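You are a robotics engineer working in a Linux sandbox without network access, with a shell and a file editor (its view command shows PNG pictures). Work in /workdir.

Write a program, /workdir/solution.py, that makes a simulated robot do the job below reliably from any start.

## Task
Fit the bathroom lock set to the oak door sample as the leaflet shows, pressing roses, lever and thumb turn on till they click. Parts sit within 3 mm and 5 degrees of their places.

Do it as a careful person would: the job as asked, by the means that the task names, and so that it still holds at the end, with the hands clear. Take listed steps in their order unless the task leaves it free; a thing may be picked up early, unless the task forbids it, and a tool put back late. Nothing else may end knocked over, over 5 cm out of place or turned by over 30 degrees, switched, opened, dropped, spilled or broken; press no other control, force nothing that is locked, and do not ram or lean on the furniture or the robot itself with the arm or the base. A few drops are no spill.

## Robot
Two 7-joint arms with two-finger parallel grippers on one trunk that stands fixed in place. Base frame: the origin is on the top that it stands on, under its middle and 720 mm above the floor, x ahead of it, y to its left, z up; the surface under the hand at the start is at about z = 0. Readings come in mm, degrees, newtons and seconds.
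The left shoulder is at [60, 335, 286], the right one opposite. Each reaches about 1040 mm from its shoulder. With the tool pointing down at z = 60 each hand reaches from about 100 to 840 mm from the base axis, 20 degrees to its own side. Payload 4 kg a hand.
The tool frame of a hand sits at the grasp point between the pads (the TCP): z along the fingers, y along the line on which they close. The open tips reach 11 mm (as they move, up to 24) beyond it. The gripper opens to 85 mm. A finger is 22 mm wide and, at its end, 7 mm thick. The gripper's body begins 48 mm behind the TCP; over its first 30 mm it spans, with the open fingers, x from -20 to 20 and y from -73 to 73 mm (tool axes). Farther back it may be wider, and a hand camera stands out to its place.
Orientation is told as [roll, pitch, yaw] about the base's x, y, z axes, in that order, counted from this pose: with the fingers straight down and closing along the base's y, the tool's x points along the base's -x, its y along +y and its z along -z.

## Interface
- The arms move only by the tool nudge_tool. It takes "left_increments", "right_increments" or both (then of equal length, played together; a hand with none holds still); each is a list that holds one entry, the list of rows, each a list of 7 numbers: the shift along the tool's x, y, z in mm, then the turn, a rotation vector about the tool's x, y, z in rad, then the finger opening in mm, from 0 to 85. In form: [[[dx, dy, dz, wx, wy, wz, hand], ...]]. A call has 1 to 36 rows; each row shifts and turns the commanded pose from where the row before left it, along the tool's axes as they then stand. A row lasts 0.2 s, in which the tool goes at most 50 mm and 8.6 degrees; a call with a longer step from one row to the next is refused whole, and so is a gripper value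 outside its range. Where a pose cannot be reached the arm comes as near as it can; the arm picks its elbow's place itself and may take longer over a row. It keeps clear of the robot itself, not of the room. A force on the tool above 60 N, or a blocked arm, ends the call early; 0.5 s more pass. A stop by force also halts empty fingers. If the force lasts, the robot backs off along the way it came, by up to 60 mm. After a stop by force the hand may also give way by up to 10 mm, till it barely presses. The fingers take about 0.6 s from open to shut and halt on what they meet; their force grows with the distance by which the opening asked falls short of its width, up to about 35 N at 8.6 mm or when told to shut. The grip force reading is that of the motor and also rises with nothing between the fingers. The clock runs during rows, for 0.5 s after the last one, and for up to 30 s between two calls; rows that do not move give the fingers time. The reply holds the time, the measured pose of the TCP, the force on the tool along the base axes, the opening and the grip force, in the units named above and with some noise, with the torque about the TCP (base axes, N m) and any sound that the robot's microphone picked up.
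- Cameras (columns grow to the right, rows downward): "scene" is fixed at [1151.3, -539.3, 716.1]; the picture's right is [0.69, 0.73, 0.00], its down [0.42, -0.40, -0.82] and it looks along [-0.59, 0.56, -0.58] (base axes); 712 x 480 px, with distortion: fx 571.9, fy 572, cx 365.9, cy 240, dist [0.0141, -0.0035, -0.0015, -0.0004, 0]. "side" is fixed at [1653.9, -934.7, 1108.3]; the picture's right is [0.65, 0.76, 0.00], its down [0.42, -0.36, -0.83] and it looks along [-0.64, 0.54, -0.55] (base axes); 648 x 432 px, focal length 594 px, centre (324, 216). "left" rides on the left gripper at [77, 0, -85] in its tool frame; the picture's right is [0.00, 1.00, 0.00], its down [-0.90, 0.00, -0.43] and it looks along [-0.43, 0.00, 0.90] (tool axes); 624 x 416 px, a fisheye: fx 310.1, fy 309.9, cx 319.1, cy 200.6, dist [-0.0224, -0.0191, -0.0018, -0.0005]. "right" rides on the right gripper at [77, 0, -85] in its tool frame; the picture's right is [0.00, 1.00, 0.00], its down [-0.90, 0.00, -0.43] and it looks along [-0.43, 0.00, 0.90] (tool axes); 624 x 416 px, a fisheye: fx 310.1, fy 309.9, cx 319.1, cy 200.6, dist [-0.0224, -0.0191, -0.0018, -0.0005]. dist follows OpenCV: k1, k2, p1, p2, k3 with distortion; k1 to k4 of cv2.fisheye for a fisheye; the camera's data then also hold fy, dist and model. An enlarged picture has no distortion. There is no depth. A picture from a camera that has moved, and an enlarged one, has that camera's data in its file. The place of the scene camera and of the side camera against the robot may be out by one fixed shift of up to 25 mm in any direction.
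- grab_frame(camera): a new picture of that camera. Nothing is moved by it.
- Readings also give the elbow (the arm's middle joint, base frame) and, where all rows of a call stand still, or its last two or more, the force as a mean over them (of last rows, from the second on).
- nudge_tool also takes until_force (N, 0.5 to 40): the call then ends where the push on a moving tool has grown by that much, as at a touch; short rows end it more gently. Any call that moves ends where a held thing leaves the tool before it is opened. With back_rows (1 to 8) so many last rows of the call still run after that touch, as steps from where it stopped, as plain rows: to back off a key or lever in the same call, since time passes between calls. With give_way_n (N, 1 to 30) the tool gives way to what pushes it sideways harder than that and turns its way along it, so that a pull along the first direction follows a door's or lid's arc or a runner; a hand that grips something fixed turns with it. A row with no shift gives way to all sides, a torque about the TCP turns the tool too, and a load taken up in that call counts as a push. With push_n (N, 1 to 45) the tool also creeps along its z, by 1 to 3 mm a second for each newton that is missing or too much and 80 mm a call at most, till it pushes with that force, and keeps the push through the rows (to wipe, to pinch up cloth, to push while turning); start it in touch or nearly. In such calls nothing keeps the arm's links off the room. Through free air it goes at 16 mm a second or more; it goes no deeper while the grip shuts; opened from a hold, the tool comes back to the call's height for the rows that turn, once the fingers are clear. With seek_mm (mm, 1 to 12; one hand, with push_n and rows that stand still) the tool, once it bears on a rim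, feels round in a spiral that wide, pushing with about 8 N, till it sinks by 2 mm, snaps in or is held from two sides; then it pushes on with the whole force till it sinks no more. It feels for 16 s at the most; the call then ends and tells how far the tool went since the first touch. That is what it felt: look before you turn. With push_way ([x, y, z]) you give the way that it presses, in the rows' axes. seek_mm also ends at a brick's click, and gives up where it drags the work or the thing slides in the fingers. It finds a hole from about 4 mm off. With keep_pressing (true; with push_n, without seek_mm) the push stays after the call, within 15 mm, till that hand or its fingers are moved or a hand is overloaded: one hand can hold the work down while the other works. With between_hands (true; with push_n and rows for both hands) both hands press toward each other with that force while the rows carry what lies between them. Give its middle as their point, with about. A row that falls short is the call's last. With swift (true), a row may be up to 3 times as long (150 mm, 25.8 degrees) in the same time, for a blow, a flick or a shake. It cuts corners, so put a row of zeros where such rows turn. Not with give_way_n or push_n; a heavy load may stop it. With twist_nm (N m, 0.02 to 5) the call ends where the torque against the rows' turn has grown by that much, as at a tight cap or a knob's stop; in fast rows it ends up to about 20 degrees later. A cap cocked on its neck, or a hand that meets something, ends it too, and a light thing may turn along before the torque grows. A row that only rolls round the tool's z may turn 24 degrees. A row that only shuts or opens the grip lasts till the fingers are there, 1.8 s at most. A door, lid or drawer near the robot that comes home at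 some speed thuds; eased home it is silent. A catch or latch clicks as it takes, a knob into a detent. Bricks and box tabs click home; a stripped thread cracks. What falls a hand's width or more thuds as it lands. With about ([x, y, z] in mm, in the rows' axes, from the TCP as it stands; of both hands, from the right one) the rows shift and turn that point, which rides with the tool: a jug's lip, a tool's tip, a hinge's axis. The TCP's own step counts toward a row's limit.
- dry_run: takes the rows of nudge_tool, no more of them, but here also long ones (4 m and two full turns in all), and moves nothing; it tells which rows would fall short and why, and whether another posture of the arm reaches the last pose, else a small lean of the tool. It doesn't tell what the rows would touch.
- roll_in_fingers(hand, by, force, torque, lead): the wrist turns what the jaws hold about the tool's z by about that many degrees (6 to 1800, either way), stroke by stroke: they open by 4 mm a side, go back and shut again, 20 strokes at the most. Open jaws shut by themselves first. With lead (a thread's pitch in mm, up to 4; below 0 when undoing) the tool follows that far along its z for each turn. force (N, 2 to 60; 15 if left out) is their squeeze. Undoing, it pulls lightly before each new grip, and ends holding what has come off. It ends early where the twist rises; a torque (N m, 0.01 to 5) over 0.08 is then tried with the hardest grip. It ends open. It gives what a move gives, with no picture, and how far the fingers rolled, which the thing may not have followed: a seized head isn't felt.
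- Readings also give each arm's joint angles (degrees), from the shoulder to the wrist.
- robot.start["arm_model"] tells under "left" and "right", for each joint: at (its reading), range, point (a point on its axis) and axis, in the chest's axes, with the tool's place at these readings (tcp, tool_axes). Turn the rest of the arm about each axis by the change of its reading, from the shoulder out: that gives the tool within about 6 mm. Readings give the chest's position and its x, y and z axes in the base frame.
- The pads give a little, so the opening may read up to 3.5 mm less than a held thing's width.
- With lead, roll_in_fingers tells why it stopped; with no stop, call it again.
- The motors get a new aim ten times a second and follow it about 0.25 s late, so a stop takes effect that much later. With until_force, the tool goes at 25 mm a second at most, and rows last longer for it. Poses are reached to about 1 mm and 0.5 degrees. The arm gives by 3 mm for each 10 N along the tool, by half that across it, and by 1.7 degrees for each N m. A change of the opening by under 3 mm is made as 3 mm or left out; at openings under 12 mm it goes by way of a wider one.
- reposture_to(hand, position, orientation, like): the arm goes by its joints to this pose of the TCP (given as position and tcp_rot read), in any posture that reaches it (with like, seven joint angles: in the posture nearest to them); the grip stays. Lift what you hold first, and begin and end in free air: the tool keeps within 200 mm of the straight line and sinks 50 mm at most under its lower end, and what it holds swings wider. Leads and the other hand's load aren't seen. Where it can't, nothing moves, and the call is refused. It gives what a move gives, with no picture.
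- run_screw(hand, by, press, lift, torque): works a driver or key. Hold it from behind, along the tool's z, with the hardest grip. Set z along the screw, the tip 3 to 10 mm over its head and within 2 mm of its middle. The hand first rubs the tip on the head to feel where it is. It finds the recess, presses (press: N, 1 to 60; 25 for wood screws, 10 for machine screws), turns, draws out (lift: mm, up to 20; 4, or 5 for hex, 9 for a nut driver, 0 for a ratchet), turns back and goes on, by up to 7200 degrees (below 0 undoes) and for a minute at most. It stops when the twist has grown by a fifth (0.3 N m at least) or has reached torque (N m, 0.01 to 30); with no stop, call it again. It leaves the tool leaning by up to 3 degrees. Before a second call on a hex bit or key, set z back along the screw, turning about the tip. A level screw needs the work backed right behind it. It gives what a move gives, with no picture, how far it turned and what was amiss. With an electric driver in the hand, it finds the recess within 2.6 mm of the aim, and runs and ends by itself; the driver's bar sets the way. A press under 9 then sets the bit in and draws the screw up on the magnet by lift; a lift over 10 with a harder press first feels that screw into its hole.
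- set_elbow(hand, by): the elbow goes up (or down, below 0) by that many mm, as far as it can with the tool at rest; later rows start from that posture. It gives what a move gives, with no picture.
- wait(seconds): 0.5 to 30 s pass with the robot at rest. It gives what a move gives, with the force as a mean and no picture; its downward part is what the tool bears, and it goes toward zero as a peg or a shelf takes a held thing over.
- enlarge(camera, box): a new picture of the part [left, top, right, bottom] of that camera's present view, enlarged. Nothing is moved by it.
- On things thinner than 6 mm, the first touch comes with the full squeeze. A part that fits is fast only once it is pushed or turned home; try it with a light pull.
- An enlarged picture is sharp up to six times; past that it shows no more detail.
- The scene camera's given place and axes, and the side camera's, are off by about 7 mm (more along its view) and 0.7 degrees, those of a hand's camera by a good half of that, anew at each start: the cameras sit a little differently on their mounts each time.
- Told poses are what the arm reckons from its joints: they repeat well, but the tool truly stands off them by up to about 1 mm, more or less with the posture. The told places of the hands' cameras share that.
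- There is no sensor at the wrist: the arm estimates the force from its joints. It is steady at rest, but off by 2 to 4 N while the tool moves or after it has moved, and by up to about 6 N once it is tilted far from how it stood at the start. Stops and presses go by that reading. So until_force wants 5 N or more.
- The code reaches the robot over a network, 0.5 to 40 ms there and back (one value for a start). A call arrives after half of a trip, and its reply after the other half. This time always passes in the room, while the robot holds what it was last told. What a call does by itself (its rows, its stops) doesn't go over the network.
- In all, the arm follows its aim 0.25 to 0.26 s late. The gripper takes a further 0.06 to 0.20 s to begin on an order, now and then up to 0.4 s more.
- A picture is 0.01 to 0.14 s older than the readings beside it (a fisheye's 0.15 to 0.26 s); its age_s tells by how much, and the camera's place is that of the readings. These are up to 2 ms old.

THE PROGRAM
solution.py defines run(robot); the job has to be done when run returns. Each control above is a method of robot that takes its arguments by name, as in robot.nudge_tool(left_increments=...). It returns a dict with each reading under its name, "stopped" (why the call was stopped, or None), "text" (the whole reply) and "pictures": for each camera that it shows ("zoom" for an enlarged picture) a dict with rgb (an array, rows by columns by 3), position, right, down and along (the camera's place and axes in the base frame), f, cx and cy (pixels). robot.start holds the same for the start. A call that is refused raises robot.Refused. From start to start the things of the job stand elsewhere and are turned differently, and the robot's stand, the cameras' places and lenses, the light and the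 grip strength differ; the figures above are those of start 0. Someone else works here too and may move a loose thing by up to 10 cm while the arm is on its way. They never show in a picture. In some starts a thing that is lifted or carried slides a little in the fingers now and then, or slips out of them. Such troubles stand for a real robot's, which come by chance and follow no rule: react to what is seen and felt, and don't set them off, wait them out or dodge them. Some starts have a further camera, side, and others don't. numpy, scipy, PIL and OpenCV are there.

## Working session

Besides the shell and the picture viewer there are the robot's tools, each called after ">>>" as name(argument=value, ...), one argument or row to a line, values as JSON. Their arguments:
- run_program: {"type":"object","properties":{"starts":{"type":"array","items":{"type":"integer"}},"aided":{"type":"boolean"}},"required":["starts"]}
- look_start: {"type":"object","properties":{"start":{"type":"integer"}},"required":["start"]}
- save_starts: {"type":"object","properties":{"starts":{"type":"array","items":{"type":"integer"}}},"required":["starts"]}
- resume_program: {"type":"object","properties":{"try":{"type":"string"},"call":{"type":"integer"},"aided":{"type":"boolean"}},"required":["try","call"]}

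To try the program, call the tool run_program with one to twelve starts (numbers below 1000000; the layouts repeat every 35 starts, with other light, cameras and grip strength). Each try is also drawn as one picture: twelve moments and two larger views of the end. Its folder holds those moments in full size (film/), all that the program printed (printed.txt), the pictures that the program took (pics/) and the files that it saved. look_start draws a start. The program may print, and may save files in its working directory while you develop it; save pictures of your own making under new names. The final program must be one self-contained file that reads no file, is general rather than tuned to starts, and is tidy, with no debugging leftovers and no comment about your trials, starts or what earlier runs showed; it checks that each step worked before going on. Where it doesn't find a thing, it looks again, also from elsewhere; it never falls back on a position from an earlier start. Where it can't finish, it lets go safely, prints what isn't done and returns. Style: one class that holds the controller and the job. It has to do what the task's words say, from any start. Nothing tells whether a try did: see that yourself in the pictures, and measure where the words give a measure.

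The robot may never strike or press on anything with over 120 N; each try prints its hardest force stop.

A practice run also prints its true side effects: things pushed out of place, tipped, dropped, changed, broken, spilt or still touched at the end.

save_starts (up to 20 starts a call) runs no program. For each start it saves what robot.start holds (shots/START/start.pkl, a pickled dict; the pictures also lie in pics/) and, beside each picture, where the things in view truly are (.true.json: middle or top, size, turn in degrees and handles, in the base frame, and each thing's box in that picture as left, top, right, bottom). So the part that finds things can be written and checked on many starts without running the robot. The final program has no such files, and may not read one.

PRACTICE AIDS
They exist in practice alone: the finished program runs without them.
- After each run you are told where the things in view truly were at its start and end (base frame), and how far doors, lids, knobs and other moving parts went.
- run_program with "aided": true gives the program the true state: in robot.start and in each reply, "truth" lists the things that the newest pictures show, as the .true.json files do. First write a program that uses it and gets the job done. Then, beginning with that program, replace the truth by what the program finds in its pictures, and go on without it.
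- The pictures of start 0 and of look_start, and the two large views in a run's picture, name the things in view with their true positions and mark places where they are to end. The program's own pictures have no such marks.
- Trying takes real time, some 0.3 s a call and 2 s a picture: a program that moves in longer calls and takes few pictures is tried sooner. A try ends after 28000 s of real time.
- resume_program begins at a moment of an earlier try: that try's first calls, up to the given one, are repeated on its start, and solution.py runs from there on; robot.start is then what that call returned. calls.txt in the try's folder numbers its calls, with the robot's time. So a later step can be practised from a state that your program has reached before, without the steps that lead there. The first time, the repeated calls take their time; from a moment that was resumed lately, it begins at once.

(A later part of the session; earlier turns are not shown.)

```bash
cd /workdir && cat src/65_parts.py src/70_handle.py
```

```text
    def get_bearings(self):
        """Finds the door sample, how the cameras sit, the leaflet's stand and the parts."""
        views = [self.find_door()]
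        for hand, margin in (('right', 30), ('left', 22)):
            self.margin = margin
            self.calibrate(hand, views)
        self.parts = {name: self.door @ m for name, m in SPINDLE_RACK.items()}
        self.rest('left')
        scene = self.photo('scene', moved(self.door, (80, 60, 40)), 560)
        x, match = fit(STATION, [scene], lambda x, v: inv(v.camera @ twist(x)) @ self.door,
                       (18, 18, 18, 0.7, 0.7, 0.7), (40, 25, 12, 6, 3, 2))
        self.fixes['scene'], scene.camera = twist(x), scene.camera @ twist(x)
        self.scene_agrees = match > 0.33
        leaflet, match = find_leaflet(views[:1] + [scene] * self.scene_agrees, self.door)
        self.leaflet = leaflet if match > 0.22 else None
        self.survey()

    def read(self, view):
        return read_metal(view, self.door, self.furniture())

    def nearest_hand(self, point):
        return min(HANDS, key=lambda hand: norm(point - self.chains[hand].points[1]))

    def survey(self):
        """Looks over the whole worktop for the loose parts."""
        spots = moved(self.door, SURVEY + self.random.normal(0, (25, 25, 0), np.shape(SURVEY)) * (self.surveys > 0))
        leans = ((0, 15, 30, 42), (30, 42), (20, 50))[self.surveys % 3]
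        self.surveys += 1
        views = []
        for hand in HANDS:
            self.rest(OTHER[hand])
            for spot in spots:
                if self.nearest_hand(spot) == hand:
                    with suppress(Setback):
                        views.append(self.read(self.look(hand, spot, 240, (380, 430), leans)))
        if self.scene_agrees:
            self.rest(HANDS[-1])
            views.append(self.read(self.photo('scene', moved(self.door, (20, 0, 20)), 520)))
        held = [load.name for load in self.loads.values() if load]
        self.parts = {n: m for n, m in self.parts.items() if n in (*self.fitted, *SPINDLE_RACK, *held)}
        self.identify(views)
        for colour in {shape_of(name).colour for name in SEATS if name not in self.parts}:
            patches = [unclaimed(patch, self.parts) for patch in metal_spots(views, self.door, colour)]
            for patch in [patch for patch in patches if len(patch) > 20][:4]:
                if any(shape_of(name).colour == colour for name in SEATS if name not in self.parts):
                    with suppress(Setback):
                        self.identify(self.close_views(patch.mean(0) + 15 * Z, 120))

    def identify(self, views):
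        missing = [name for name in SEATS if name not in self.parts]
        self.parts = identify(missing, self.parts, views, self.door, self.furniture(), self.random, self.surveys > 1)

    def close_views(self, point, radius, without=(), hand=None, targets=None):
        """Two looks at the point from different sides."""
        first = hand or self.nearest_hand(point)
        for hand in (first, OTHER[first]):
            views = []
            with suppress(Setback):
                self.rest(OTHER[hand])
                for leans in ((0, 15, 30, 45), (30, 45)):
                    view = self.look(hand, point, radius, (230, 280), leans, earlier=views, without=without, targets=targets)
                    views.append(self.read(view))
                return views
        raise Setback('neither hand can get a look at it')

    def locate(self, name):
        """Finds from close by exactly how a loose part lies."""
        model, guess = shape_of(name), self.parts[name]
        middle = moved(guess, model.middle)
        views = self.close_views(middle, model.radius + 40, [name])
        if name in SPINDLE_RACK and abs(guess[2, 2]) > 0.97:
            self.parts[name], match = fit_pose(model, views, guess, (1, 1, 1, 0.7, 0.7, 1), (2.5, 1.2, 0.7), self.furniture())
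            if match > 0.2:
                return
        spots = middle * (1, 1, 0) + floor_at(self.door, middle) * Z + self.random.normal(0, (12, 12, 0), (50, 3))
        lean = 180 if guess[2, 2] < 0.85 else model.lean
        found = settle(model, views, guess, self.furniture()), search(model, views, spots, self.random, self.furniture(), lean)
        score, part = max(found, key=lambda entry: entry[0])
        self.parts[name] = bedded(model, part, self.furniture() + [TABLE])
        if score < SURE + 0.08 * (name in SPINDLE_RACK):
            self.forget(name)
            raise Setback('it is no longer where it was')

    def fixed_solids(self):
        return self.furniture() + [s for n in self.fitted for s in placed(self.parts[n], shape_of(n).solids)]

    def anchored(self, view, point):
        """The view with its camera shifted so that the door sample, near the point, is where it is known to be."""
        rims = [SHAPES['rose'].edges + np.r_[SEATS[n][:3, 3], [0] * 10] for n in self.fitted if n.endswith('rose')]
        solids = DOOR.solids + [s for n in self.fitted for s in placed(SEATS[n], shape_of(n).solids)]
        sample_piece = SimpleNamespace(solids=solids, edges=np.concatenate([DOOR.edges] + rims), middle=moved(inv(self.door), point))
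        loads = [s for h, load in self.loads.items() if load for s in placed(self.load_pose(h), shape_of(load.name).solids)]
        view.slack = 0.1
        door, match = fit_pose(sample_piece, [view], self.door, (1, 1, 1, 0.15, 0.15, 0.15), (3, 1.5, 0.8, 0.6), loads)
        if match > 0.25:
            view.camera = self.door @ inv(door) @ view.camera
        view.slack = 0.2 if match > 0.25 else 1.0
        return view

    def in_seat(self, name, views):
        """The pose on the way into its seat in which the part best explains the views, and how well it shows there."""
        model, seat, screens = shape_of(name), self.door @ SEATS[name], self.fixed_solids()
        guesses = [seat @ pose(-short * model.way - out * Y) for short in np.arange(0, min(model.depth, 50), 1.5)
                   for out in ((0, 2, 4) if name in THROUGH else (0,))]
        likely = sorted(guesses[1:] + [self.parts.get(name, seat)], key=lambda m: -evidence(model, views, m, screens, 1.0))
        found = [fit_pose(model, views, m, (1, 1, 1, 1, 1, 2), (2.5, 1.2, 0.7), screens)[0] for m in [seat] + likely[:4]]
        part = max(found, key=lambda m: evidence(model, views, m, screens))
        votes = support(model, views, part, screens)
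        return part, votes.sum() / (len(votes) + 10)

    def examine(self, name):
        """Looks at the part's seat, and tells whether the part is in it or on the way in.
        An empty mortise has the edges of a flush faceplate, so there the touch has to agree."""
        model, seat = shape_of(name), self.door @ SEATS[name]
        targets = moved(seat, model.points[::len(model.points) // 150 + 1])
        targets = targets[distance(self.fixed_solids(), targets) > 1]
        point = moved(seat, -6 * Y) if name in TUBES else targets.mean(0)
        hand = min(HANDS, key=lambda h: norm(self.tool(h)[:3, 3] - point) + 2000 * bool(self.loads[h]))
        views = self.close_views(point, 90, [name], hand, targets)
        self.parts[name], shown = self.in_seat(name, [self.anchored(view, point) for view in views])
        flush = name in TUBES and self.offset(name)[0] < FLUSH
        if not (name in self.home if flush else shown > (0.17 if name in self.home else 0.25)):
            self.forget(name)
        return name in self.parts

    def forget(self, name):
        self.parts.pop(name, None)
        self.home.discard(name)

    # ------------------------------------------------------------ choosing how to hold a part

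    def resting(self, hand):
        return self.arm_solids(hand, self.rest_posture(hand))

    def ways_in(self, hand, *stages):
        """Posture and cost for tool poses from which the arm can go straight on through the later stages."""
        other = self.resting(OTHER[hand])
        first, cost = self.postures(hand, stages[0], other)
        q = first
        for start, goal in zip(stages, stages[1:]):
            q, good = follow(self.chains[hand], q, start, goal)
            cost = np.where(good & (self.arm_room(hand, q, other) > 10), cost, np.inf)
        return first, cost + 0.5 * strain(self.chains[hand], q)

    def seatings(self, hand, name, grips, width):
        """For each grip: the posture above the seat from which the part can be fitted, and its cost."""
        model, seat = shape_of(name), self.door @ SEATS[name]
        shorts = np.array([self.let_go_at(name, grip, width) for grip in grips])
        ends = np.array([seat @ pose(-max(short, 4) * model.way) @ grip for grip, short in zip(grips, shorts)])
        hovers = seat @ pose(-(model.depth + HOVER) * model.way) @ grips
        obstacles = self.furniture() + self.things(name)
        room = np.min([hand_gap(tools, gap, obstacles) for tools, gap in (
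            (ends, width), (ends, width + RELEASE), ((ends + hovers) / 2, width), (hovers, width))], 0)
        q, cost = self.ways_in(hand, shift(z=STANDOFF) @ hovers, hovers, ends)
        return q, np.where((room > 1) & (shorts < 42), cost + ramp(room, 4, 1), np.inf)

    @staticmethod
    def let_go_at(name, grip, width):
        """How far short of its seat a part is when the fingers have to let it go."""
        if name not in TUBES:
            return 0.0
        points = moved(grip, hand_skin(round(width)))
        return points[points[:, 2] < DOOR_TOP - MORTISE_Z + 5, 1].max(initial=0) + 4

    def pick_options(self, name, options, margin=1.2):
        """Of the pairs of symmetry and grasp, the cheapest ones with which a hand can lift the part."""
        part, obstacles = self.parts[name], self.furniture() + self.things(name)
        options = sorted(options, key=lambda option: option[1].cost)
        tools = np.reshape([part @ symmetry @ g.pose for symmetry, g in options], (-1, 4, 4))
        tips = np.array([[(x, k * (g.width / 2 + 9), tip_reach(g.width)) for x in (-11, 11) for k in (1, -1)] for _, g in options])
        possible = (tools[:, 2, 2] < -0.5) & (carried(tools, tips.reshape(-1, 4, 3))[..., 2].min(1) > margin - 0.4)
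        plans, rooms = [], {}
        for hand in HANDS:
            wrists = moved_by_each(tools, -310 * Z) - self.chains[hand].points[1]
            free = []
            for k in np.flatnonzero(possible & (norm(wrists, axis=1) < 728)):
                grasp = options[k][1]
                if k not in rooms:
                    rooms[k] = (grasp.fits or pads_only(name, grasp)) and approach_room(tools[k], grasp.width, obstacles, margin)
                free += [k] * bool(rooms[k])
                if len(free) == 150:
                    break
            if free:
                q, cost = self.ways_in(hand, tools[free] @ shift(z=-LOOK_FROM), tools[free], shift(z=LIFT) @ tools[free])
                for k, posture, effort in zip(free, q, cost):
                    (symmetry, grasp), (opening, room) = options[k], rooms[k]
                    effort += grasp.cost + 2 * ramp(room, 8, 1) + 2 * ramp(opening - grasp.width, 16, 8) + 3 * (1 + tools[k, 2, 2])
                    plans.append(SimpleNamespace(hand=hand, q=posture, tool=tools[k], symmetry=symmetry, grasp=grasp,
                                                 opening=opening, cost=effort))
        return sorted((plan for plan in plans if np.isfinite(plan.cost)), key=lambda plan: plan.cost)

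    def plan_pick(self, name, to_fit=True):
        """How the part is best picked up: in a grasp that fits it, else in one that the other hand
        can take it from, else in any grasp that lets it be laid down in the open."""
        fitting = fitting_grasps(name)
        seat_costs = {hand: dict(zip(map(id, fitting), self.seatings(hand, name, np.array([g.pose for g in fitting]), fitting[0].width)[1]))
                      for hand in HANDS}
        direct = self.pick_options(name, product(shape_of(name).symmetries, fitting))
        best = min(((p.cost + to_fit * min(seat_costs[p.hand][id(p.grasp)], RELAY), p) for p in direct),
                   key=lambda entry: entry[0], default=(np.inf, None))
        if best[0] < HANDOVER + 1:
            return best[1]
        for count, margin in ((1200, 1.2), (4000, 1.05), (4000, 0.2)):
            rough = self.pick_options(name, [(np.eye(4), g) for g in rough_grasps(name, self.parts[name], self.random, count)], margin)
            if direct or rough:
                break
        for plan in sorted(direct + rough, key=lambda p: p.cost):
            total = plan.cost + to_fit * RELAY
            if to_fit and plan.cost + HANDOVER < best[0]:
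                total = min([total] + [plan.cost + HANDOVER + cost + seat_costs[OTHER[plan.hand]][id(g)]
                                       for cost, _, g in takeovers(name, plan.grasp.pose, plan.grasp.width)])
            best = min(best, (total, plan), key=lambda entry: entry[0])
        return best[1]

    def meet(self, hand, relatives, costs, retreat=False):
        """Brings the hand into the open so that the other can take one of the poses relative to it,
        and the other hand to there or, for a handover, to LOOK_FROM before it. Tells which pose."""
        other, count = OTHER[hand], 200
        picks = self.random.integers(len(relatives), size=count)
        tools = []
        for relative in relatives[picks]:
            across = Z - relative[:3, 2] + relative[:3, 3] / 300
            midway = frame(relative[:3, 3] / 2, Z + relative[:3, 2] + 0.1 * unit(np.cross(across, X + 0.1 * Y)), across)
            place = self.random.uniform((330, -170, 220), (540, 130, 340))
            swivel = twist(np.r_[0, 0, 0, self.random.normal(0, (12, 14, 28))])
            tools.append(frame(place, -Z, -Y if hand == 'left' else Y) @ swivel @ inv(midway))
        tools = np.array(tools)
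        partners = tools @ relatives[picks]
        back = shift(z=-LOOK_FROM * retreat)
        q, cost = self.ways_in(hand, tools, tools @ back)
        others_q, others_cost = self.ways_in(other, partners @ back, partners)
        room = np.minimum(self.hand_room(hand, tools, []), self.hand_room(other, partners @ back, []))
        cost = np.where(room > 30, cost + others_cost + np.array(costs)[picks], np.inf)
        for k in np.argsort(cost)[:30]:
            if np.isfinite(cost[k]) and self.arm_room(other, others_q[k:k + 1], self.arm_solids(hand, q[k]))[0] > 30:
                self.rest(other)
                self.travel(hand, q[k], tools[k])
                self.travel(other, others_q[k], partners[k] @ back)
                return picks[k]
        raise Setback('the hands find no place to meet')

    # ------------------------------------------------------------ holding

    def load_pose(self, hand):
        return self.tool(hand) @ self.loads[hand].pose

    def holds(self, hand, width):
        return max(width - 5, 2) < self.gap(hand) < width + 3.5

    def grip(self, hand, name, part, grasp):
        """Shuts the fingers on a part that is in the given pose."""
        self.jaws(hand, 0)
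        if not self.holds(hand, grasp.width):
            self.jaws(hand, spread_for(max(self.gap(hand), grasp.width), 5))
            raise Setback('the fingers did not get it')
        self.home.discard(name)
        self.loads[hand] = SimpleNamespace(name=name, pose=clamped(inv(self.tool(hand)) @ part, grasp), width=grasp.width,
                                           lean=self.tool(hand), flat=grasp.fits or name in (*TUBES, *THROUGH), turned=False)

    def let_go(self, hand, opening=None):
        load = self.loads[hand]
        self.parts[load.name], self.loads[hand] = self.load_pose(hand), None
        self.jaws(hand, opening or load.width + RELEASE)

    def withdraw(self, hand, way):
        """Goes back into free air from wherever the hand has got to."""
        goal = pose(way) @ self.tool(hand)
        reply = self.rows(hand, [goal], 20)
        self.aims[hand] = self.tool(hand)
        if reply['stopped']:
            raise Setback(f"the {hand} hand was stopped: {reply['stopped']}")

    def check_load(self, hand, views):
        """Sees from two sides how the part lies in the fingers now; it may have slid or swung between the pads."""
        load, model = self.loads[hand], shape_of(self.loads[hand].name)
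        if not self.holds(hand, load.width):
            raise Setback('it has slipped in the fingers')
        pads, screens = self.tool(hand) @ shift(z=tip_reach(load.width) - 6), self.fixed_solids()
        before, rocking = self.load_pose(hand), 0.1 if load.flat else 2.0

        def slipped(part, six):
            return pads @ twist(six) @ inv(pads) @ part

        def fitted_from(start):
            x, _ = fit(model, views, lambda x, v: inv(v.camera) @ slipped(start, x), (3, 0.7, 3, rocking, 4, rocking), (3, 1.5, 0.7), screens)
            return slipped(start, x)

        def merit(part, tolerance=0.45):
            slip = untwist(inv(pads) @ part @ inv(before) @ pads)
            return evidence(model, views, part, screens, tolerance) - norm(slip * (1.5, 3, 1.2, 1, 0.8, 1))

        guesses = [slipped(before, six) for six in self.random.laplace(0, (3, 0, 4, 0, 7, 0), (180, 6))]
        part = max(map(fitted_from, [before] + sorted(guesses, key=lambda m: -merit(m, 1.6))[:6]), key=merit)
        for six in self.random.normal(0, (1.5, 0, 2, 0, 2.5, 0), (7, 6)):
            part = max(part, fitted_from(slipped(part, six)), key=merit)
        if min(support(model, [view], part, screens).sum() for view in views) < 8 or merit(part) < 5:
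            raise Setback('it does not show in the fingers')
        load.pose = inv(self.tool(hand)) @ part

    def two_views(self, hand):
        """The held part as the cameras of both hands see it."""
        model = shape_of(self.loads[hand].name)
        views = [self.photo(h, moved(self.load_pose(hand), model.middle), model.radius + 20) for h in (hand, OTHER[hand])]
        views[1].slack = 1.5
        return views

    def pick(self, name, plan):
        hand, model = plan.hand, shape_of(name)
        self.rest(OTHER[hand])
        self.travel(hand, plan.q, plan.tool @ shift(z=-LOOK_FROM))
        view = self.read(self.photo(hand, moved(self.parts[name], model.middle), model.radius + 25))
        part, match = fit_pose(model, [view], self.parts[name], (1.2, 1.2, 1.2, 1.5, 1.5, 1.5), (3, 1.5, 0.8), self.furniture())
        if match < 0.13:
            raise Setback('it is not where it was')
        tool = pose((part - self.parts[name])[:3] @ np.r_[model.middle, 1] * (1, 1, 0.5)) @ plan.tool
        self.jaws(hand, plan.opening)
        try:
            self.move(hand, tool @ shift(z=-35))
            left = self.probe(hand, tool)
            if left > 3.5:
                raise Setback('the fingers met something on the way to it')
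            if left:
                self.withdraw(hand, 1.3 * Z)
            self.grip(hand, name, part @ plan.symmetry, plan.grasp)
        except Setback:
            self.withdraw(hand, -LOOK_FROM * tool[:3, 2])
            raise
        self.move(hand, *(shift(z=z) @ self.aims[hand] for z in (4, 12, LIFT)), step=20)

    def hand_over(self, giver, options):
        taker, load = OTHER[giver], self.loads[giver]
        model = shape_of(load.name)
        self.jaws(taker, spread_for(options[0][2].width, 12))
        choice = self.meet(giver, np.array([load.pose @ s @ g.pose for _, s, g in options]), [o[0] for o in options], True)
        _, symmetry, grasp = options[choice]
        views = self.two_views(giver)
        self.check_load(giver, views)
        views[0].slack, views[1].slack = 1.5, 0.2
        part = fit_pose(model, views, self.load_pose(giver), (1.5, 1.5, 1.5, 0.5, 0.5, 0.5), (2, 1, 0.6))[0]
        tool = part @ symmetry @ grasp.pose
        self.jaws(taker, spread_for(grasp.width, 6))
        try:
            self.move(taker, tool @ shift(z=-LOOK_FROM + 20), tool @ shift(z=-40))
            if self.probe(taker, tool) > 3:
                raise Setback('the second hand met something')
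            self.grip(taker, load.name, part @ symmetry, grasp)
        except Setback:
            self.withdraw(taker, -LOOK_FROM * tool[:3, 2])
            raise
        self.let_go(giver, load.width + 14)
        self.loads[taker].lean = DOWN
        self.withdraw(giver, -LOOK_FROM * self.tool(giver)[:3, 2])

    def find_lugs(self, hand):
        """Shows a rose's underside to the other hand's camera, to see how its lugs are turned."""
        other, load, rose = OTHER[hand], self.loads[hand], SHAPES['rose']
        to_tool = inv(self.mounts[other] @ self.fixes[other] @ turn(X, 8))
        centre = load.pose[:3, 3]
        sights = [unit(k * X - 0.8 * load.pose[:3, 2]) for k in (1, -1)]
        relatives = [frame(centre + 215 * s, -s, Y) @ turn(Z, a) @ to_tool for s in sights for a in range(0, 360, 45)]
        self.meet(hand, np.array(relatives), np.zeros(len(relatives)))
        views = self.two_views(hand)
        self.check_load(hand, views)
        view = views[1]
        part = fit_pose(rose, [view], self.load_pose(hand), (2, 2, 2, 1, 1, 0.01))[0]
        view.slack = 0.15
        found = [(match, angle + x[0]) for angle in range(0, 180, 5) for x, match in [
            fit(rose.lugs, [view], lambda x, v: inv(v.camera) @ part @ turn(Z, angle + x[0]), [3], (1.2, 0.7, 0.5))]]
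        match, angle = max(found)
        rival = max(m for m, a in found if abs((a - angle + 90) % 180 - 90) > 25)
        if match < 1.3 * rival:
            raise Setback('its lugs do not show')
        load.pose, load.turned = load.pose @ turn(Z, angle), True

    def put_down(self, hand):
        """Lays what the hand holds on a free part of the table."""
        load, model = self.loads[hand], shape_of(self.loads[hand].name)
        spots = moved(self.door, ground((-450, 500), (-300, 250), 0, 40).reshape(-1, 3))
        columns = [s for h in HANDS for s in self.column(h)]
        room = distance(self.furniture() + self.things() + columns + placed(self.door, [APRON]), spots + 10 * Z) - model.radius
        spots = spots[np.argsort(norm(spots - (400, 0, 0), axis=1) - 10 * np.minimum(room, 55))[:12]]
        tools = []
        for spot, heading in product(spots, range(0, 360, 45)):
            tool = turn(Z, heading) @ pose(axes=load.lean[:3, :3])
            lowest = min(moved(tool @ load.pose, model.points)[:, 2].min(), moved(tool, hand_skin(round(load.width)))[:, 2].min())
            tools.append(pose(spot - moved(tool @ load.pose, model.middle) * (1, 1, 0) - lowest * Z) @ tool)
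        tools = np.array(tools)
        q, cost = self.ways_in(hand, shift(z=LIFT) @ tools, tools)
        cost[hand_gap(tools, load.width + RELEASE, self.furniture() + self.things() + columns) < 8] = np.inf
        best = cost.argmin()
        if not np.isfinite(cost[best]):
            raise Setback('there is no place to lay it down')
        self.rest(OTHER[hand])
        self.travel(hand, q[best], shift(z=LIFT) @ tools[best])
        self.move(hand, shift(z=25) @ tools[best])
        self.probe(hand, shift(z=-3) @ tools[best], 5)
        self.let_go(hand)
        self.withdraw(hand, LIFT * Z)
```

```bash
cd /workdir && cat src/80_job.py; cat dev/debug.py; cat dev/sim.py
```

```text
    # ------------------------------------------------------------ fitting a held part

    def click(self):
        return 'snap' in self.sounds

    def align(self, hand, name):
        """Brings the part before its seat, by what both hands' cameras see of it and of the door. Gives the last views."""
        model, load, seat = shape_of(name), self.loads[hand], self.door @ SEATS[name]
        hover, mouth = seat @ pose(-(model.depth + HOVER) * model.way), moved(seat, model.nose - model.depth * model.way)
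        focus = (mouth + moved(hover, model.middle)) / 2
        path = [s for m in (hover, seat) for s in placed(m @ inv(load.pose), fingers(spread_for(load.width, 6)) + PALM)]
        self.face(OTHER[hand], focus, (250, 300), (45, 57, 68), along=self.tool(hand)[:3, 1], keep_clear=path)
        for _ in range(5):
            middle = (mouth + 2 * moved(self.load_pose(hand), model.middle)) / 3
            views = [self.anchored(self.photo(h, middle, 100), mouth) for h in (hand, OTHER[hand])]
            self.check_load(hand, views)
            if not suits_fitting(name, inv(load.pose), load.width):
                raise Setback('it has shifted in the fingers')
            off, turned = apart(self.load_pose(hand), hover)
            self.move(hand, hover @ inv(load.pose), step=25)
            if off < 4 and turned < 3:
                return views
        raise Setback('it does not stay in line with its seat')

    def spindle_top(self, name, views, screens):
        """Where the top of a seated spindle is; it has some play."""
        model, seat = shape_of(name), self.door @ SEATS[name]
        screens = screens + self.furniture() + self.things(name)
        spindle, match = fit_pose(model, views, seat, (0.5, 0.5, 0.3, 1.5, 1.5, 3), (2.5, 1.2, 0.7), screens)
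        return moved(spindle if match > 0.2 else seat, model.length * Z)

    def seek(self, hand, way):
        """Lets the tool feel its way in from a rim."""
        self.call('nudge_tool', **{hand + '_increments': [[[0.0] * 6 + [float(self.openings[hand])]] * 3]},
                  push_n=9, seek_mm=4, push_way=(way @ self.tool(hand)[:3, :3]).tolist())
        self.aims[hand] = self.tool(hand)

    def slide_in(self, hand, goal, way, play):
        """Moves along the way to the goal, feeling past rims. Tells how far it stays short."""
        def left():
            return (goal - self.tool(hand))[:3, 3] @ way

        for _ in range(3):
            line = pose((left() + play / 2) * way) @ self.aims[hand]
            if not self.feel(hand, line, TOUCH) or left() < play or self.click():
                break
            before = left()
            self.seek(hand, way)
            if left() < play or left() > before - 1.5 or self.click():
                break
        return left()

    def press(self, hand, way, forces):
        """Presses ever harder until there is a click."""
        for force in forces:
            if not self.click():
                self.feel(hand, pose((0.4 * force + 5) * way) @ self.aims[hand], force, 1.5)

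    def insert(self, hand, q, symmetry):
        load = self.loads[hand]
        name, model, seat = load.name, shape_of(load.name), self.door @ SEATS[load.name]
        load.pose = load.pose @ symmetry
        way = self.door[:3, :3] @ model.way
        self.rest(OTHER[hand])
        self.travel(hand, q, shift(z=STANDOFF) @ seat @ pose(-(model.depth + HOVER) * model.way) @ inv(load.pose))
        views = self.align(hand, name)
        grip = inv(load.pose)
        self.sounds.clear()
        try:
            if name in CLICKING:
                top = self.spindle_top(CLICKING[name], views, placed(self.load_pose(hand), model.solids))
                threaded = pose(top - 5 * Z, seat[:3, :3]) @ grip
                self.move(hand, shift(z=9) @ threaded, step=25)
                if self.slide_in(hand, threaded, way, 1.5) > 2.5:
                    raise Setback('it does not go over its spindle')
                self.feel(hand, pose(((threaded - seat @ grip)[:3, 3] @ way + 1.5) * way) @ seat @ grip, TOUCH)
            else:
                self.move(hand, seat @ pose(-(model.depth + 4) * model.way) @ grip, step=25)
            goal = seat @ pose(-self.let_go_at(name, grip, load.width) * model.way) @ grip
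            left = self.slide_in(hand, goal, way, 3.0 if name in CLICKING else 1.5)
            if left > 3.5 and not self.click():
                raise Setback(f'it stops {left:.0f} mm short')
        except Setback:
            self.withdraw(hand, -((self.load_pose(hand) - seat)[:3, 3] @ way + model.depth + HOVER) * way)
            self.withdraw(hand, STANDOFF * Z)
            raise
        if name in CLICKING:
            self.press(hand, way, (12, 20, 28))
            self.clicked[name] = self.click()
        self.let_go(hand)
        self.withdraw(hand, STANDOFF * Z)
        if name in TUBES:
            self.push(hand, name)

    # ------------------------------------------------------------ pushing a part home with the fingertips

    def offset(self, name):
        """How far the part is short of its seat, how far beside the way there, and how far turned."""
        model, found = shape_of(name), []
        for symmetry in model.symmetries:
            off = untwist(inv(self.door @ SEATS[name]) @ self.parts[name] @ symmetry)
            off[5] *= not name.endswith('rose')
            short = -off[:3] @ model.way
            found.append((short, norm(off[:3] + short * model.way), norm(off[3:])))
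        return min(found, key=lambda entry: entry[2])

    def at_seat(self, name):
        short, beside, turned = self.offset(name)
        return -8 < short < shape_of(name).depth and beside < 8 and turned < 20

    def started(self, name):
        """Whether the part is so far in that a push takes it home."""
        short, beside, turned = self.offset(name)
        return name not in SPINDLE_RACK and short < (48 if name in TUBES else 4) and beside < 4.5 and turned < 12

    def seated(self, name):
        short, beside, turned = self.offset(name)
        return abs(short) < 1.6 and beside < 2.6 and turned < (8 if name in SPINDLE_RACK else 4.5) and (
            name not in CLICKING or self.clicked.get(name, False))

    def push(self, hand, name):
        model, seat = shape_of(name), self.door @ SEATS[name]
        way, short = self.door[:3, :3] @ model.way, self.offset(name)[0]
        gap, tips, forces = model.pushed
        ends = np.array([seat @ frame(tips, -Z, k * X) @ shift(z=-tip_reach(max(gap, 2))) for k in (1, -1)])
        befores = pose(-(short + 8) * way) @ ends
        aboves = shift(z=STANDOFF) @ befores
        q, cost = self.ways_in(hand, aboves, befores, ends)
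        best = cost.argmin()
        if not np.isfinite(cost[best]):
            raise Setback('the hand cannot get behind it')
        if np.abs(q[best] - self.joints(hand)).max() > 30:
            self.rest(OTHER[hand])
        self.travel(hand, q[best], aboves[best])
        self.jaws(hand, gap)
        self.sounds.clear()
        try:
            self.move(hand, shift(z=28) @ befores[best])
            if self.feel(hand, befores[best], TOUCH):
                raise Setback('the fingers met something before it')
            self.feel(hand, pose(4 * way) @ ends[best], TOUCH)
            self.press(hand, way, forces)
            self.clicked[name] = self.click()
        finally:
            self.withdraw(hand, -8 * way)
            self.withdraw(hand, STANDOFF * Z)
        self.parts[name] = seat

    # ------------------------------------------------------------ the job

    def take(self, name):
        plan = self.plan_pick(name)
        if plan:
            return self.pick(name, plan)
        point = moved(self.parts[name], shape_of(name).middle)
        others = {n: distance(placed(m, shape_of(n).solids), point) for n, m in self.parts.items() if n not in (name, *self.fitted)}
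        if min(others.values(), default=np.inf) > 90:
            raise Setback('the fingers cannot get at it')
        self.clear_away(min(others, key=others.get))

    def in_the_way(self, name):
        """A loose part that lies where this one has to pass, if there is one."""
        model, seat, grasp = shape_of(name), self.door @ SEATS[name], fitting_grasps(name)[0]
        points = np.r_[model.points, moved(grasp.pose, hand_skin(grasp.width + 12))]
        swept = np.concatenate([moved(seat @ pose(-short * model.way), points) for short in np.arange(0, model.depth + HOVER + 5, 12)])
        return next((n for n, m in self.parts.items() if n not in (name, *self.fitted)
                     and clearance(placed(m, shape_of(n).solids), swept, 10).min() < 2.5), None)

    def clear_away(self, name):
        self.locate(name)
        plan = self.plan_pick(name, to_fit=False)
        if plan is None:
            raise Setback(f'the {name} is in the way')
        self.pick(name, plan)
        self.put_down(plan.hand)

    def bring(self, hand):
        """Takes a held part one step on: to its seat if the grip suits, or else into a better grip."""
        load = self.loads[hand]
        model = shape_of(load.name)
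        if not self.holds(hand, load.width):
            raise Setback('it has slipped in the fingers')
        grips = np.array([inv(load.pose @ symmetry) for symmetry in model.symmetries])
        suits = np.array([suits_fitting(load.name, grip, load.width) for grip in grips])
        if suits.any() and load.name.endswith('rose') and not load.turned:
            return self.find_lugs(hand)
        if suits.any():
            q, cost = self.seatings(hand, load.name, grips, load.width)
            cost = np.where(suits, cost + 0.5 * (np.arange(len(cost)) > 0), np.inf)
            if np.isfinite(cost.min()):
                return self.insert(hand, q[cost.argmin()], model.symmetries[cost.argmin()])
        options = takeovers(load.name, grips[0], load.width)[:8]
        if options:
            later = self.seatings(OTHER[hand], load.name, np.array([g.pose for _, _, g in options]), options[0][2].width)[1]
            options = [(cost + more, s, g) for (cost, s, g), more in zip(options, later) if np.isfinite(more)]
        if options:
            return self.hand_over(hand, options)
        self.put_down(hand)

    def recover(self):
        """After a setback: forgets what has left the fingers, and takes empty hands out of the way."""
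        for hand, load in self.loads.items():
            if load and self.gap(hand) < 2:
                self.loads[hand] = None
                self.parts.pop(load.name, None)
        for hand in HANDS:
            with suppress(Setback):
                if not self.loads[hand]:
                    self.rest(hand)
                elif not self.holds(hand, self.loads[hand].width):
                    self.put_down(hand)

    def advance(self, name):
        """Does the next thing that the part needs, and tells whether it is fitted."""
        hand = next((hand for hand in HANDS if self.loads[hand]), None)
        if hand:
            (self.bring if self.loads[hand].name == name else self.put_down)(hand)
        elif blocker := self.in_the_way(name):
            self.clear_away(blocker)
        elif name in self.parts and not self.at_seat(name):
            self.locate(name)
            self.take(name)
        elif not self.examine(name):
            self.survey()
            if name not in self.parts:
                raise Setback('it is nowhere to be seen')
        elif self.seated(name):
            return True
        elif self.started(name):
            self.push(self.nearest_hand(self.parts[name][:3, 3]), name)
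        else:
            self.take(name)
        return False

    def fit_part(self, name):
        setbacks = 0
        for _ in range(30):
            try:
                if self.advance(name):
                    return self.fitted.append(name)
            except Setback as setback:
                print(f'{name}: {setback}')
                self.recover()
                setbacks += 1
                if setbacks == 8:
                    break
        raise Setback(f'The {name} could not be fitted.')

    def work(self):
        try:
            self.get_bearings()
            for name in SEATS:
                self.fit_part(name)
        except Setback as setback:
            print(setback)
        for hand in HANDS:
            try:
                if self.loads[hand]:
                    self.put_down(hand)
                if self.door is not None:
                    self.rest(hand)
            except Setback as setback:
                print(setback)
        undone = [name for name in SEATS if name not in self.fitted]
        print('Not fitted: ' + ', '.join(undone) if undone else 'The lock set is fitted.')


def run(robot):
    LockFitter(robot).work()


import pickle, time, traceback, os
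np.set_printoptions(suppress=True, precision=1, linewidth=250)
KIND = {'tubular latch': 'latch', 'tubular bolt': 'bolt', 'door rose': 'rose', 'lever handle': 'lever', 'thumb turn': 'thumb turn', 'thick spindle': 'thick spindle', 'thin spindle': 'thin spindle'}
def slim(v):
    return dict(rgb=cv2.imencode('.jpg', v.rgb, [cv2.IMWRITE_JPEG_QUALITY, 97, cv2.IMWRITE_JPEG_SAMPLING_FACTOR, cv2.IMWRITE_JPEG_SAMPLING_FACTOR_444])[1], **{k: x for k, x in vars(v).items() if k not in ('rgb', 'blurs', 'screens', 'metal')}, screens=[tuple(s) for s in v.screens])
class Debug(LockFitter):
    calls, depth, shots = 0, 0, 0
    def log(s, *a):
        with open('log.txt', 'a') as f: print('%4.0f c%d%s' % (s.now['t'], s.calls, ' ' * s.depth), *a, file=f)
    def call(s, control, **k):
        try: r = LockFitter.call(s, control, **k)
        except Refusal as e: s.log('REFUSED', e, *([k['hand'], s.joints(k['hand']), np.array(k['like']), s.joints(OTHER[k['hand']])] if 'like' in k else [])); raise
        s.calls += 1
        if r.get('truth') and control == 'enlarge': s.truth = r['truth']
        if r.get('heard') or (r.get('stopped') and 'as much as was asked' not in r['stopped']):
            s.log('  >', control, r.get('heard') or '', '|', str(r.get('stopped')).split(';')[0][-70:])
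        return r
    def photo(s, c, p, r):
        v = LockFitter.photo(s, c, p, r)
        v.truth, v.number = getattr(s, 'truth', []), s.shots
        os.makedirs('views', exist_ok=True)
        pickle.dump(dict(view=slim(v), door=s.door, leaflet=s.leaflet, parts=dict(s.parts), fitted=list(s.fitted), tools={h: s.tool(h) for h in HANDS}, loads={h: l and dict(vars(l)) for h, l in s.loads.items()}, point=p, stack=[f.name for f in traceback.extract_stack() if f.name in TRACED]), open('views/%03d.pkl' % s.shots, 'wb'))
        s.shots += 1
        return v
    def err(s, name, m):
        sh = shape_of(name); c = moved(m, sh.middle)
        ts = [t for t in getattr(s, 'truth', []) if t['name'] in KIND and SHAPES[KIND[t['name']]] is sh and 'centre' in t]
        if not ts: return ''
        t = min(ts, key=lambda t: norm(c - t['centre']))
        return 'err %s tilt %.0f/%.0f yaw %.0f' % (c - t['centre'], np.degrees(np.arccos(np.clip(m[2, 2], -1, 1))), t.get('tilt', 0), (heading_of(m) - t['yaw'] + 90) % 180 - 90)
    def save(s):
        pickle.dump({k: v for k, v in vars(s).items() if k not in ('robot', 'now', 'cameras')} | {'cameras': {n: slim(v) for n, v in s.cameras.items()}}, open('state%d.pkl' % s.calls, 'wb'))
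    def after(s, n, a, r, before):
        if n == 'check_load':
            l = s.loads[a[0]]; return 'm%.2f change %s gap %.1f %s' % (r, untwist(inv(pose(l.pose[:3, 3])) @ l.pose @ inv(before) @ pose(l.pose[:3, 3])), s.gap(a[0]), s.err(l.name, s.load_pose(a[0])))
        if n in ('locate', 'examine') and a[0] in s.parts: return '%s %s %s' % ('m%.2f' % s.seen if r else '', np.array(s.offset(a[0])) if r else '', s.err(a[0], s.parts[a[0]]))
        if n in ('examine', 'pick'): return '%s m%.2f' % (r, s.seen)
        if n == 'survey': return ' '.join('%s%s' % (k[:7], moved(inv(s.door) @ m, shape_of(k).middle).round()) for k, m in s.parts.items())
        if n == 'plan_pick': return r and '%s cost %.1f lean %.0f w%d open %d fits %s' % (r.hand, r.cost, np.degrees(np.arccos(-r.tool[2, 2])), r.grasp.width, r.opening, r.grasp.fits)
        if n == 'spindle_top': return moved(inv(s.door @ SEATS[a[0]]), r)
        if n == 'find_lugs': return 'ratio %.2f ' % s.seen + s.err(s.loads[a[0]].name, s.load_pose(a[0]))
        if n in ('feel', 'seek'): return '%s short %s F %s' % (r, (inv(s.door) @ a[1])[:3, 3] - (inv(s.door) @ s.tool(a[0]))[:3, 3] if n == 'feel' else '', np.array(s.now[a[0] + '_contact_force']))
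        if n == 'grip': return 'gap %.1f' % s.gap(a[0])
        if n == 'get_bearings': return 'door %s %.1f scene %s leaflet %s' % (s.door[:3, 3], heading_of(s.door), s.scene_agrees, s.leaflet is not None)
        return r if isinstance(r, (float, bool, np.floating)) else ''
TRACED = 'get_bearings calibrate survey locate examine plan_pick pick hand_over find_lugs put_down insert push align spindle_top slide_in seek feel check_load grip clear_away fit_part'.split()
def traced(n):
    f = getattr(LockFitter, n)
    def g(s, *a, **k):
        before = s.loads[a[0]].pose if n == 'check_load' else None
        words = ' '.join(x for x in a if isinstance(x, str)); first = s.shots
        if n in ('fit_part', 'insert', 'hand_over', 'find_lugs'): s.save()
        s.depth += 1
        try: r = f(s, *a, **k)
        except Setback as e: s.depth -= 1; s.log('!!', n, words, e); raise
        s.depth -= 1
        if n == 'feel' and not r: return r
        s.log(n, words, 'v%d-%d' % (first, s.shots - 1) if s.shots > first else '', s.after(n, a, r, before))
        return r
    setattr(Debug, n, g)
for n_ in TRACED:
    if hasattr(LockFitter, n_): traced(n_)
def run(robot):
    s = Debug(robot)
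    try: s.work()
    except Exception: s.log(traceback.format_exc()); print(traceback.format_exc()[-600:])
    s.log('END cpu %.0f' % time.process_time())
exec(open('/workdir/dev/dv.py').read());exec(open('dev/fake.py').read())
import traceback
real_fit_pose,real_fit=fit_pose,fit
def fit_pose(model,views,guess,*a,**k): return guess,.5
def fit(model,views,place,spread,*a,**k):
    if len(spread)==1:
        g=place(np.zeros(1),views[0]);fit.n=getattr(fit,'n',0)+1
        return np.zeros(1),(.6 if fit.n%36==fit.pick else .1)
    return np.zeros(len(spread)),.5
class Dry(LockFitter):
    def photo(s,c,p,r): 
        s.call('wait',seconds=.5);return SimpleNamespace(screens=[],camera=s.camera_pose(c),slack=1)
    def read(s,v): return v
    def anchored(s,v,p): return v
    def face(s,h,p,d,l,**k):
        if 'along' in k:
            c,q,t=s.viewpoint(h,p,d,l,**k);e=unit(p-(t@s.mounts[h])[:3,3]) if q is not None else 0*Z;LOG.append('w%.1f/%.1f'%(c,abs(e@k['along'])))
        LockFitter.face(s,h,p,d,l,**k)
    def get_bearings(s): s.margin=22
    def check_load(s,h,views=None): return .5
    def locate(s,n):
        s.parts[n]=bedded(shape_of(n),s.parts[n],s.furniture()+[TABLE])
        s.close_views(moved(s.parts[n],shape_of(n).middle),60,[n])
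    def examine(s,n):
        s.close_views(moved(s.door@SEATS[n],(0,0,10)),60,[n]);return n in s.parts
    def holds(s,h,w): return True
    def grip(s,h,n,part,w):
        LockFitter.grip(s,h,n,part,w);s.robot.r[h+'_finger_gap']=w;s.now=s.robot.r;s.openings[h]=w
    def press(s,h,way,forces): s.sounds.append('snap')
    def survey(s): raise Setback('survey')
    def recover(s):
        raise Setback('stop')
def wrap(n):
    f=getattr(Dry,n)
    def g(s,*a,**k):
        t=time.time();t0=s.now['t']
        try: r=f(s,*a,**k)
        except Setback as e: LOG.append('%s!(%s)'%(n,e));raise
        if n=='plan_pick': LOG.append('| %s:'%a[0][:7]+('NONE' if r is None else ' %s c%.1f/%.1f lean%.0f'%(r.hand[0],r.cost,getattr(r,'total',0),np.degrees(np.arccos(-r.tool[2,2]))))+' %.0fs'%(time.time()-t))
        elif n in('insert','find_lugs'): pass
        elif n!='pick': LOG.append('%s[%.0f,%.0fs]'%(n,s.now['t']-t0,time.time()-t))
        return r
    setattr(Dry,n,g)
for n in('plan_pick','pick','hand_over','find_lugs','put_down','insert','clear_away'): wrap(n)
def layout(st):
    door,leaflet,P=pickle.load(open(f'dev/lay{st}.pkl','rb'));return door,leaflet,P
if __name__=='__main__':
  for st in map(int,sys.argv[1:]):
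    s=Dry(Fake(st));s.door,s.leaflet,s.parts=layout(st);LOG=[];t=time.time();fit.pick=1+st*7%35;fit.n=0
    try: s.work()
    except Exception: traceback.print_exc()
    print(st,'T=%.0f cpu=%.0f'%(s.now['t'],time.time()-t),' '.join(LOG),flush=True)
```

```bash
cd /workdir && ls runs | tail -12; grep -h '  >' runs/02[12]*/log.txt | sed 's/.*  >//' | sort | uniq -c | sort -rn | head -20; grep -n -B6 -A6 'left the\|slipp' runs/022_start12/log.txt | cut -c1-200 | head -60; cat dev/fake.py; cat dev/sub.py
```

```text
020_start30
020_start5
020_start8
021_start0
021_start12
021_start14
022_start0
022_start1
022_start12
022_start14
022_start5
022_start7
      8  nudge_tool  |  row 3 (left hand): it sank and bears again, or is held from two sides
      7  nudge_tool snap |  11 (left hand): the force on the tool changed by as much as was asked
      7  nudge_tool heard None | stopped in row 3 (left hand): it sank and bears again, or is held from two sides; the commanded pose is now th
      5  nudge_tool heard None | stopped in row 3 (right hand): it sank and bears again, or is held from two sides; the commanded pose is now t
      4  nudge_tool pop | None
      4  nudge_tool heard None | stopped in row 7 (right hand): the force on the tool changed by as much as was asked; the commanded pose now l
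      4  nudge_tool heard None | stopped in row 7 (left hand): the force on the tool changed by as much as was asked; the commanded pose now li
      4  nudge_tool heard None | stopped in row 3 (left hand): the force on the tool changed by as much as was asked; the commanded pose now li
      4  nudge_tool heard None | stopped in row 10 (left hand): the force on the tool changed by as much as was asked; the commanded pose now l
      3  nudge_tool snap |  12 (left hand): the force on the tool changed by as much as was asked
      3  nudge_tool  | row 3 (right hand): it sank and bears again, or is held from two sides
      2  nudge_tool snap | None
      2  nudge_tool heard None | stopped in row 9 (right hand): the force on the tool changed by as much as was asked; the commanded pose now l
      2  nudge_tool heard None | stopped in row 3 (right hand): the force on the tool changed by as much as was asked; the commanded pose now l
      2  nudge_tool heard None | stopped in row 12 (left hand): the force on the tool changed by as much as was asked; the commanded pose now l
      1  t: 793.5 left_position: [522.7, 103.4, 92.4] left_tcp_rot: [0.7, 31.5, -87.0] left_contact_force: [-0.6, -0.5, 2.5] left_mean force: [0.8, -1.57, 6.04] left_torque: [-0.13, 0.1, 0.18] left_finger_gap: 5.9 left_grasp_force: 39.5 left_joint angles: [47.7, 55.4, 16.9, 68.6, 11.1, 77.3, -132.6] left_elb
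      1  t: 784.7 left_position: [524.1, 103.8, 132.9] left_tcp_rot: [0.7, 23.1, -87.5] left_contact_force: [1.1, 0.2, 1.0] left_mean force: [0.69, -1.26, 7.82] left_torque: [-0.21, 0.35, 0.13] left_finger_gap: 5.9 left_grasp_force: 39.4 left_joint angles: [44.1, 47.3, 14.4, 73.0, 8.9, 74.0, -128.8] left_elb
      1  t: 739.5 left_position: [441.4, 109.2, 100.3] left_tcp_rot: [1.4, -8.9, 179.3] left_contact_force: [2.1, 0.4, 2.5] left_mean force: [1.86, 0.48, 8.52] left_torque: [-0.02, 0.39, 0.15] left_finger_gap: 8.1 left_grasp_force: 40.7 left_joint angles: [23.5, 37.0, -4.3, 96.6, -3.3, 53.9, -24.4] left_elbo
      1  t: 720.1 left_position: [435.3, 103.7, 110.8] left_tcp_rot: [0.2, -9.0, 178.9] left_contact_force: [2.5, -0.8, 2.1] left_mean force: [0.71, 0.75, 6.67] left_torque: [-0.01, 0.54, 0.29] left_finger_gap: 8.1 left_grasp_force: 41.1 left_joint angles: [25.3, 36.1, -4.0, 95.9, -2.4, 56.0, -26.2] left_elb
      1  t: 701.7 left_position: [432.4, 100.5, 145.1] left_tcp_rot: [0.5, 19.6, -171.6] left_contact_force: [1.2, -0.3, 0.0] left_mean force: [-0.6, 0.45, 8.45] left_torque: [0.22, 0.08, -0.01] left_finger_gap: 8.1 left_grasp_force: 40.8 left_joint angles: [46.6, 22.0, 6.3, 117.6, 25.1, 29.6, -70.2] left_el
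82- 557 c304  examine thin spindle v68-69 m0.41 [0.1 0.3 1.1] err [-0.1  0.1  0.4] tilt 1/1 yaw 87
83- 557 c304 fit_part thin spindle v47-69 
84- 570 c311  locate first rose v70-71   err [-0.6  0.6 -0.4] tilt 0/0 yaw -57
85- 570 c311  plan_pick first rose  right cost 1.8 lean 19 w52 open 70 fits True
86- 583 c318   grip right first rose  gap 50.8
87- 585 c319  pick first rose v72-72 None m0.60
88: 589 c320     > reposture_to thud | stopped (right hand): the held thing left the tool
89: 589 c320  !! find_lugs right the right hand did not arrive: stopped (right hand): the held thing left the tool; the commanded pose is now the measured one
90- 601 c327  examine first rose v73-74 False m0.03
91- 634 c348  survey  v75-81 thick s[-44.  57.  51.] bolt[39. 36. 44.] latch[-46.  31.  43.] thin sp[40. 57. 48.] first r[  48. -151.   19.] second [ 99. -71.  18.] lever[208.  66.  24.] thumb t[-62. 
92- 661 c354  locate first rose v82-83   err [-0.6  1.3  0.2] tilt 21/21 yaw -58
93- 661 c354  plan_pick first rose  right cost 0.6 lean 21 w52 open 70 fits True
94- 675 c361   grip right first rose  gap 50.4
95- 677 c362  pick first rose v84-84 None m0.56
# kinematic stand-in for the robot: checks planning code without pictures
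class Fake:
    class Refused(Exception): pass
    def __init__(s,st):
        s.start=pickle.load(open(f'/workdir/shots/{st%35}/start.pkl','rb'));s.r={k:v for k,v in s.start.items() if k!='pictures'}
        s.ch={h:arm_chain(s.start['arm_model'][h],s.start['chest position']) for h in HANDS};s.n=0;s.worst=1e9
    def put(s,h,q,M):
        s.r=dict(s.r);s.r[h+'_joint angles']=list(q);s.r[h+'_position']=M[:3,3].tolist();s.r[h+'_tcp_rot']=euler_angles(M@DOWN);s.r['stopped']=None;return s.r
    def reposture_to(s,hand,position,orientation,like):
        M=pose(position,Rotation.from_euler('xyz',orientation,degrees=True).as_matrix())@DOWN
        dt=np.abs(np.array(like)-s.r[hand+'_joint angles']).max()/20+.8;s.n+=1
        r=s.put(hand,like,M);r['t']+=dt;return r
    def wait(s,seconds): s.r=dict(s.r,t=s.r['t']+seconds+.5);return s.r
    def nudge_tool(s,**k):
        h=[h for h in HANDS if h+'_increments' in k][0];rows=k[h+'_increments'][0];assert len(rows)<=36
        M=pose(s.r[h+'_position'],Rotation.from_euler('xyz',s.r[h+'_tcp_rot'],degrees=True).as_matrix())@DOWN;q=np.array([s.r[h+'_joint angles']])
        for r in rows:
            assert norm(r[:3])<=50 and norm(r[3:6])<=.15
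            M=M@twist(np.r_[r[:3],np.degrees(r[3:6])]);q,ok=inverse(s.ch[h],M[None],q,4,False)
            if not ok[0]: print('   !! row out of reach',q)
        r=s.put(h,q[0],M);r[h+'_finger_gap']=rows[-1][6];r['t']+=.2*len(rows)+.5;return r
def sub(f,a,b):
    s=open(f).read();assert s.count(a)==1,(f,a,s.count(a));open(f,'w').write(s.replace(a,b))
def cut(f,a,b,new):
    "replace from marker a up to (not including) marker b"
    s=open(f).read();i=s.index(a);j=s.index(b,i) if b else len(s);open(f,'w').write(s[:i]+new+s[j:])
```

```bash
cd /workdir && for s in 0 1 5 7 12 14; do echo == $s; grep -B4 ' push \(left\|right\) \(latch\|bolt\)' runs/022_start$s/log.txt | grep -v insert | cut -c1-110 | grep 'feel\|push' | tail -8; done
```

```text
== 0
 189 c95    feel left  True short [-0.2  4.5 -0. ] F [1.7 0.1 2.2]
 191 c96    feel left  True short [ 0.   9.9 -0.1] F [ 1.7 -0.5  2. ]
 192 c98   push left latch  
 271 c143    feel left  True short [ 0.   4.5 -0.2] F [ 1.8 -1.9  0. ]
 273 c144    feel left  True short [ 0.   9.8 -0.3] F [ 1.8 -2.1 -0.1]
 274 c146   push left bolt  
== 1
 186 c91    feel right  True short [-0.1 23.6  0. ] F [-0.4 -0.8  1.3]
 190 c94   push right latch  
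 266 c139    feel left  True short [ 0.8  4.7 -0. ] F [ 0.  -3.2  0.3]
 268 c140    feel left  True short [0.7 9.8 0.1] F [ 0.5 -2.8 -0.3]
 270 c142   push left bolt  
== 5
 251 c122    feel right  True short [-0.8 13.8  0.1] F [0.8 0.2 1.3]
 253 c124   push right latch  
 346 c171    feel left  True short [-0.6  4.3 -0.3] F [-2.2 -0.6 -0.5]
 347 c172    feel left  True short [-0.4  9.7 -0.4] F [-2.8 -0.5  0. ]
 349 c174   push left bolt  
== 7
 188 c94    feel left  True short [-0.2  9.8 -0.3] F [ 0.3 -0.6 -0.1]
 190 c96   push left latch  
 214 c110   feel left  True short [0.1 3.9 0.7] F [-0.2 -1.1 -0.4]
 216 c111   feel left  True short [0.4 9.9 0.6] F [-0.2 -1.3 -0.3]
 218 c113  push left latch  
 324 c173    feel left  True short [-0.4  4.2  0.2] F [-0.3 -1.5  0.3]
 326 c174    feel left  True short [-0.2  9.7  0.2] F [-0.8 -0.9  1. ]
 328 c176   push left bolt  
== 12
 173 c91    feel right  True short [-0.2  4.5 -0. ] F [ 0.7 -1.2  0.8]
 175 c92    feel right  True short [-0.2  9.8 -0.2] F [-0.2 -1.4  1.2]
 176 c94   push right latch  
 259 c139    feel right  True short [-0.   4.5  0.1] F [-0.4 -1.1 -0.1]
 261 c140    feel right  True short [-0.2  9.8  0. ] F [ 0.3 -1.7  0. ]
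 263 c142   push right bolt  
== 14
 195 c94    feel left  True short [-0.3  4.2 -0.3] F [ 1.4 -1.3  0.9]
 197 c95    feel left  True short [-0.1  9.9 -0.3] F [ 1.2 -0.8  0.9]
 199 c97   push left latch  
 289 c144    feel right  True short [ 0.5  4.8 -0.4] F [ 2.8 -2.1 -2.8]
 291 c145    feel right  True short [-0.2  9.9 -0.4] F [ 2.8 -2.5 -3. ]
 292 c147   push right bolt  
```

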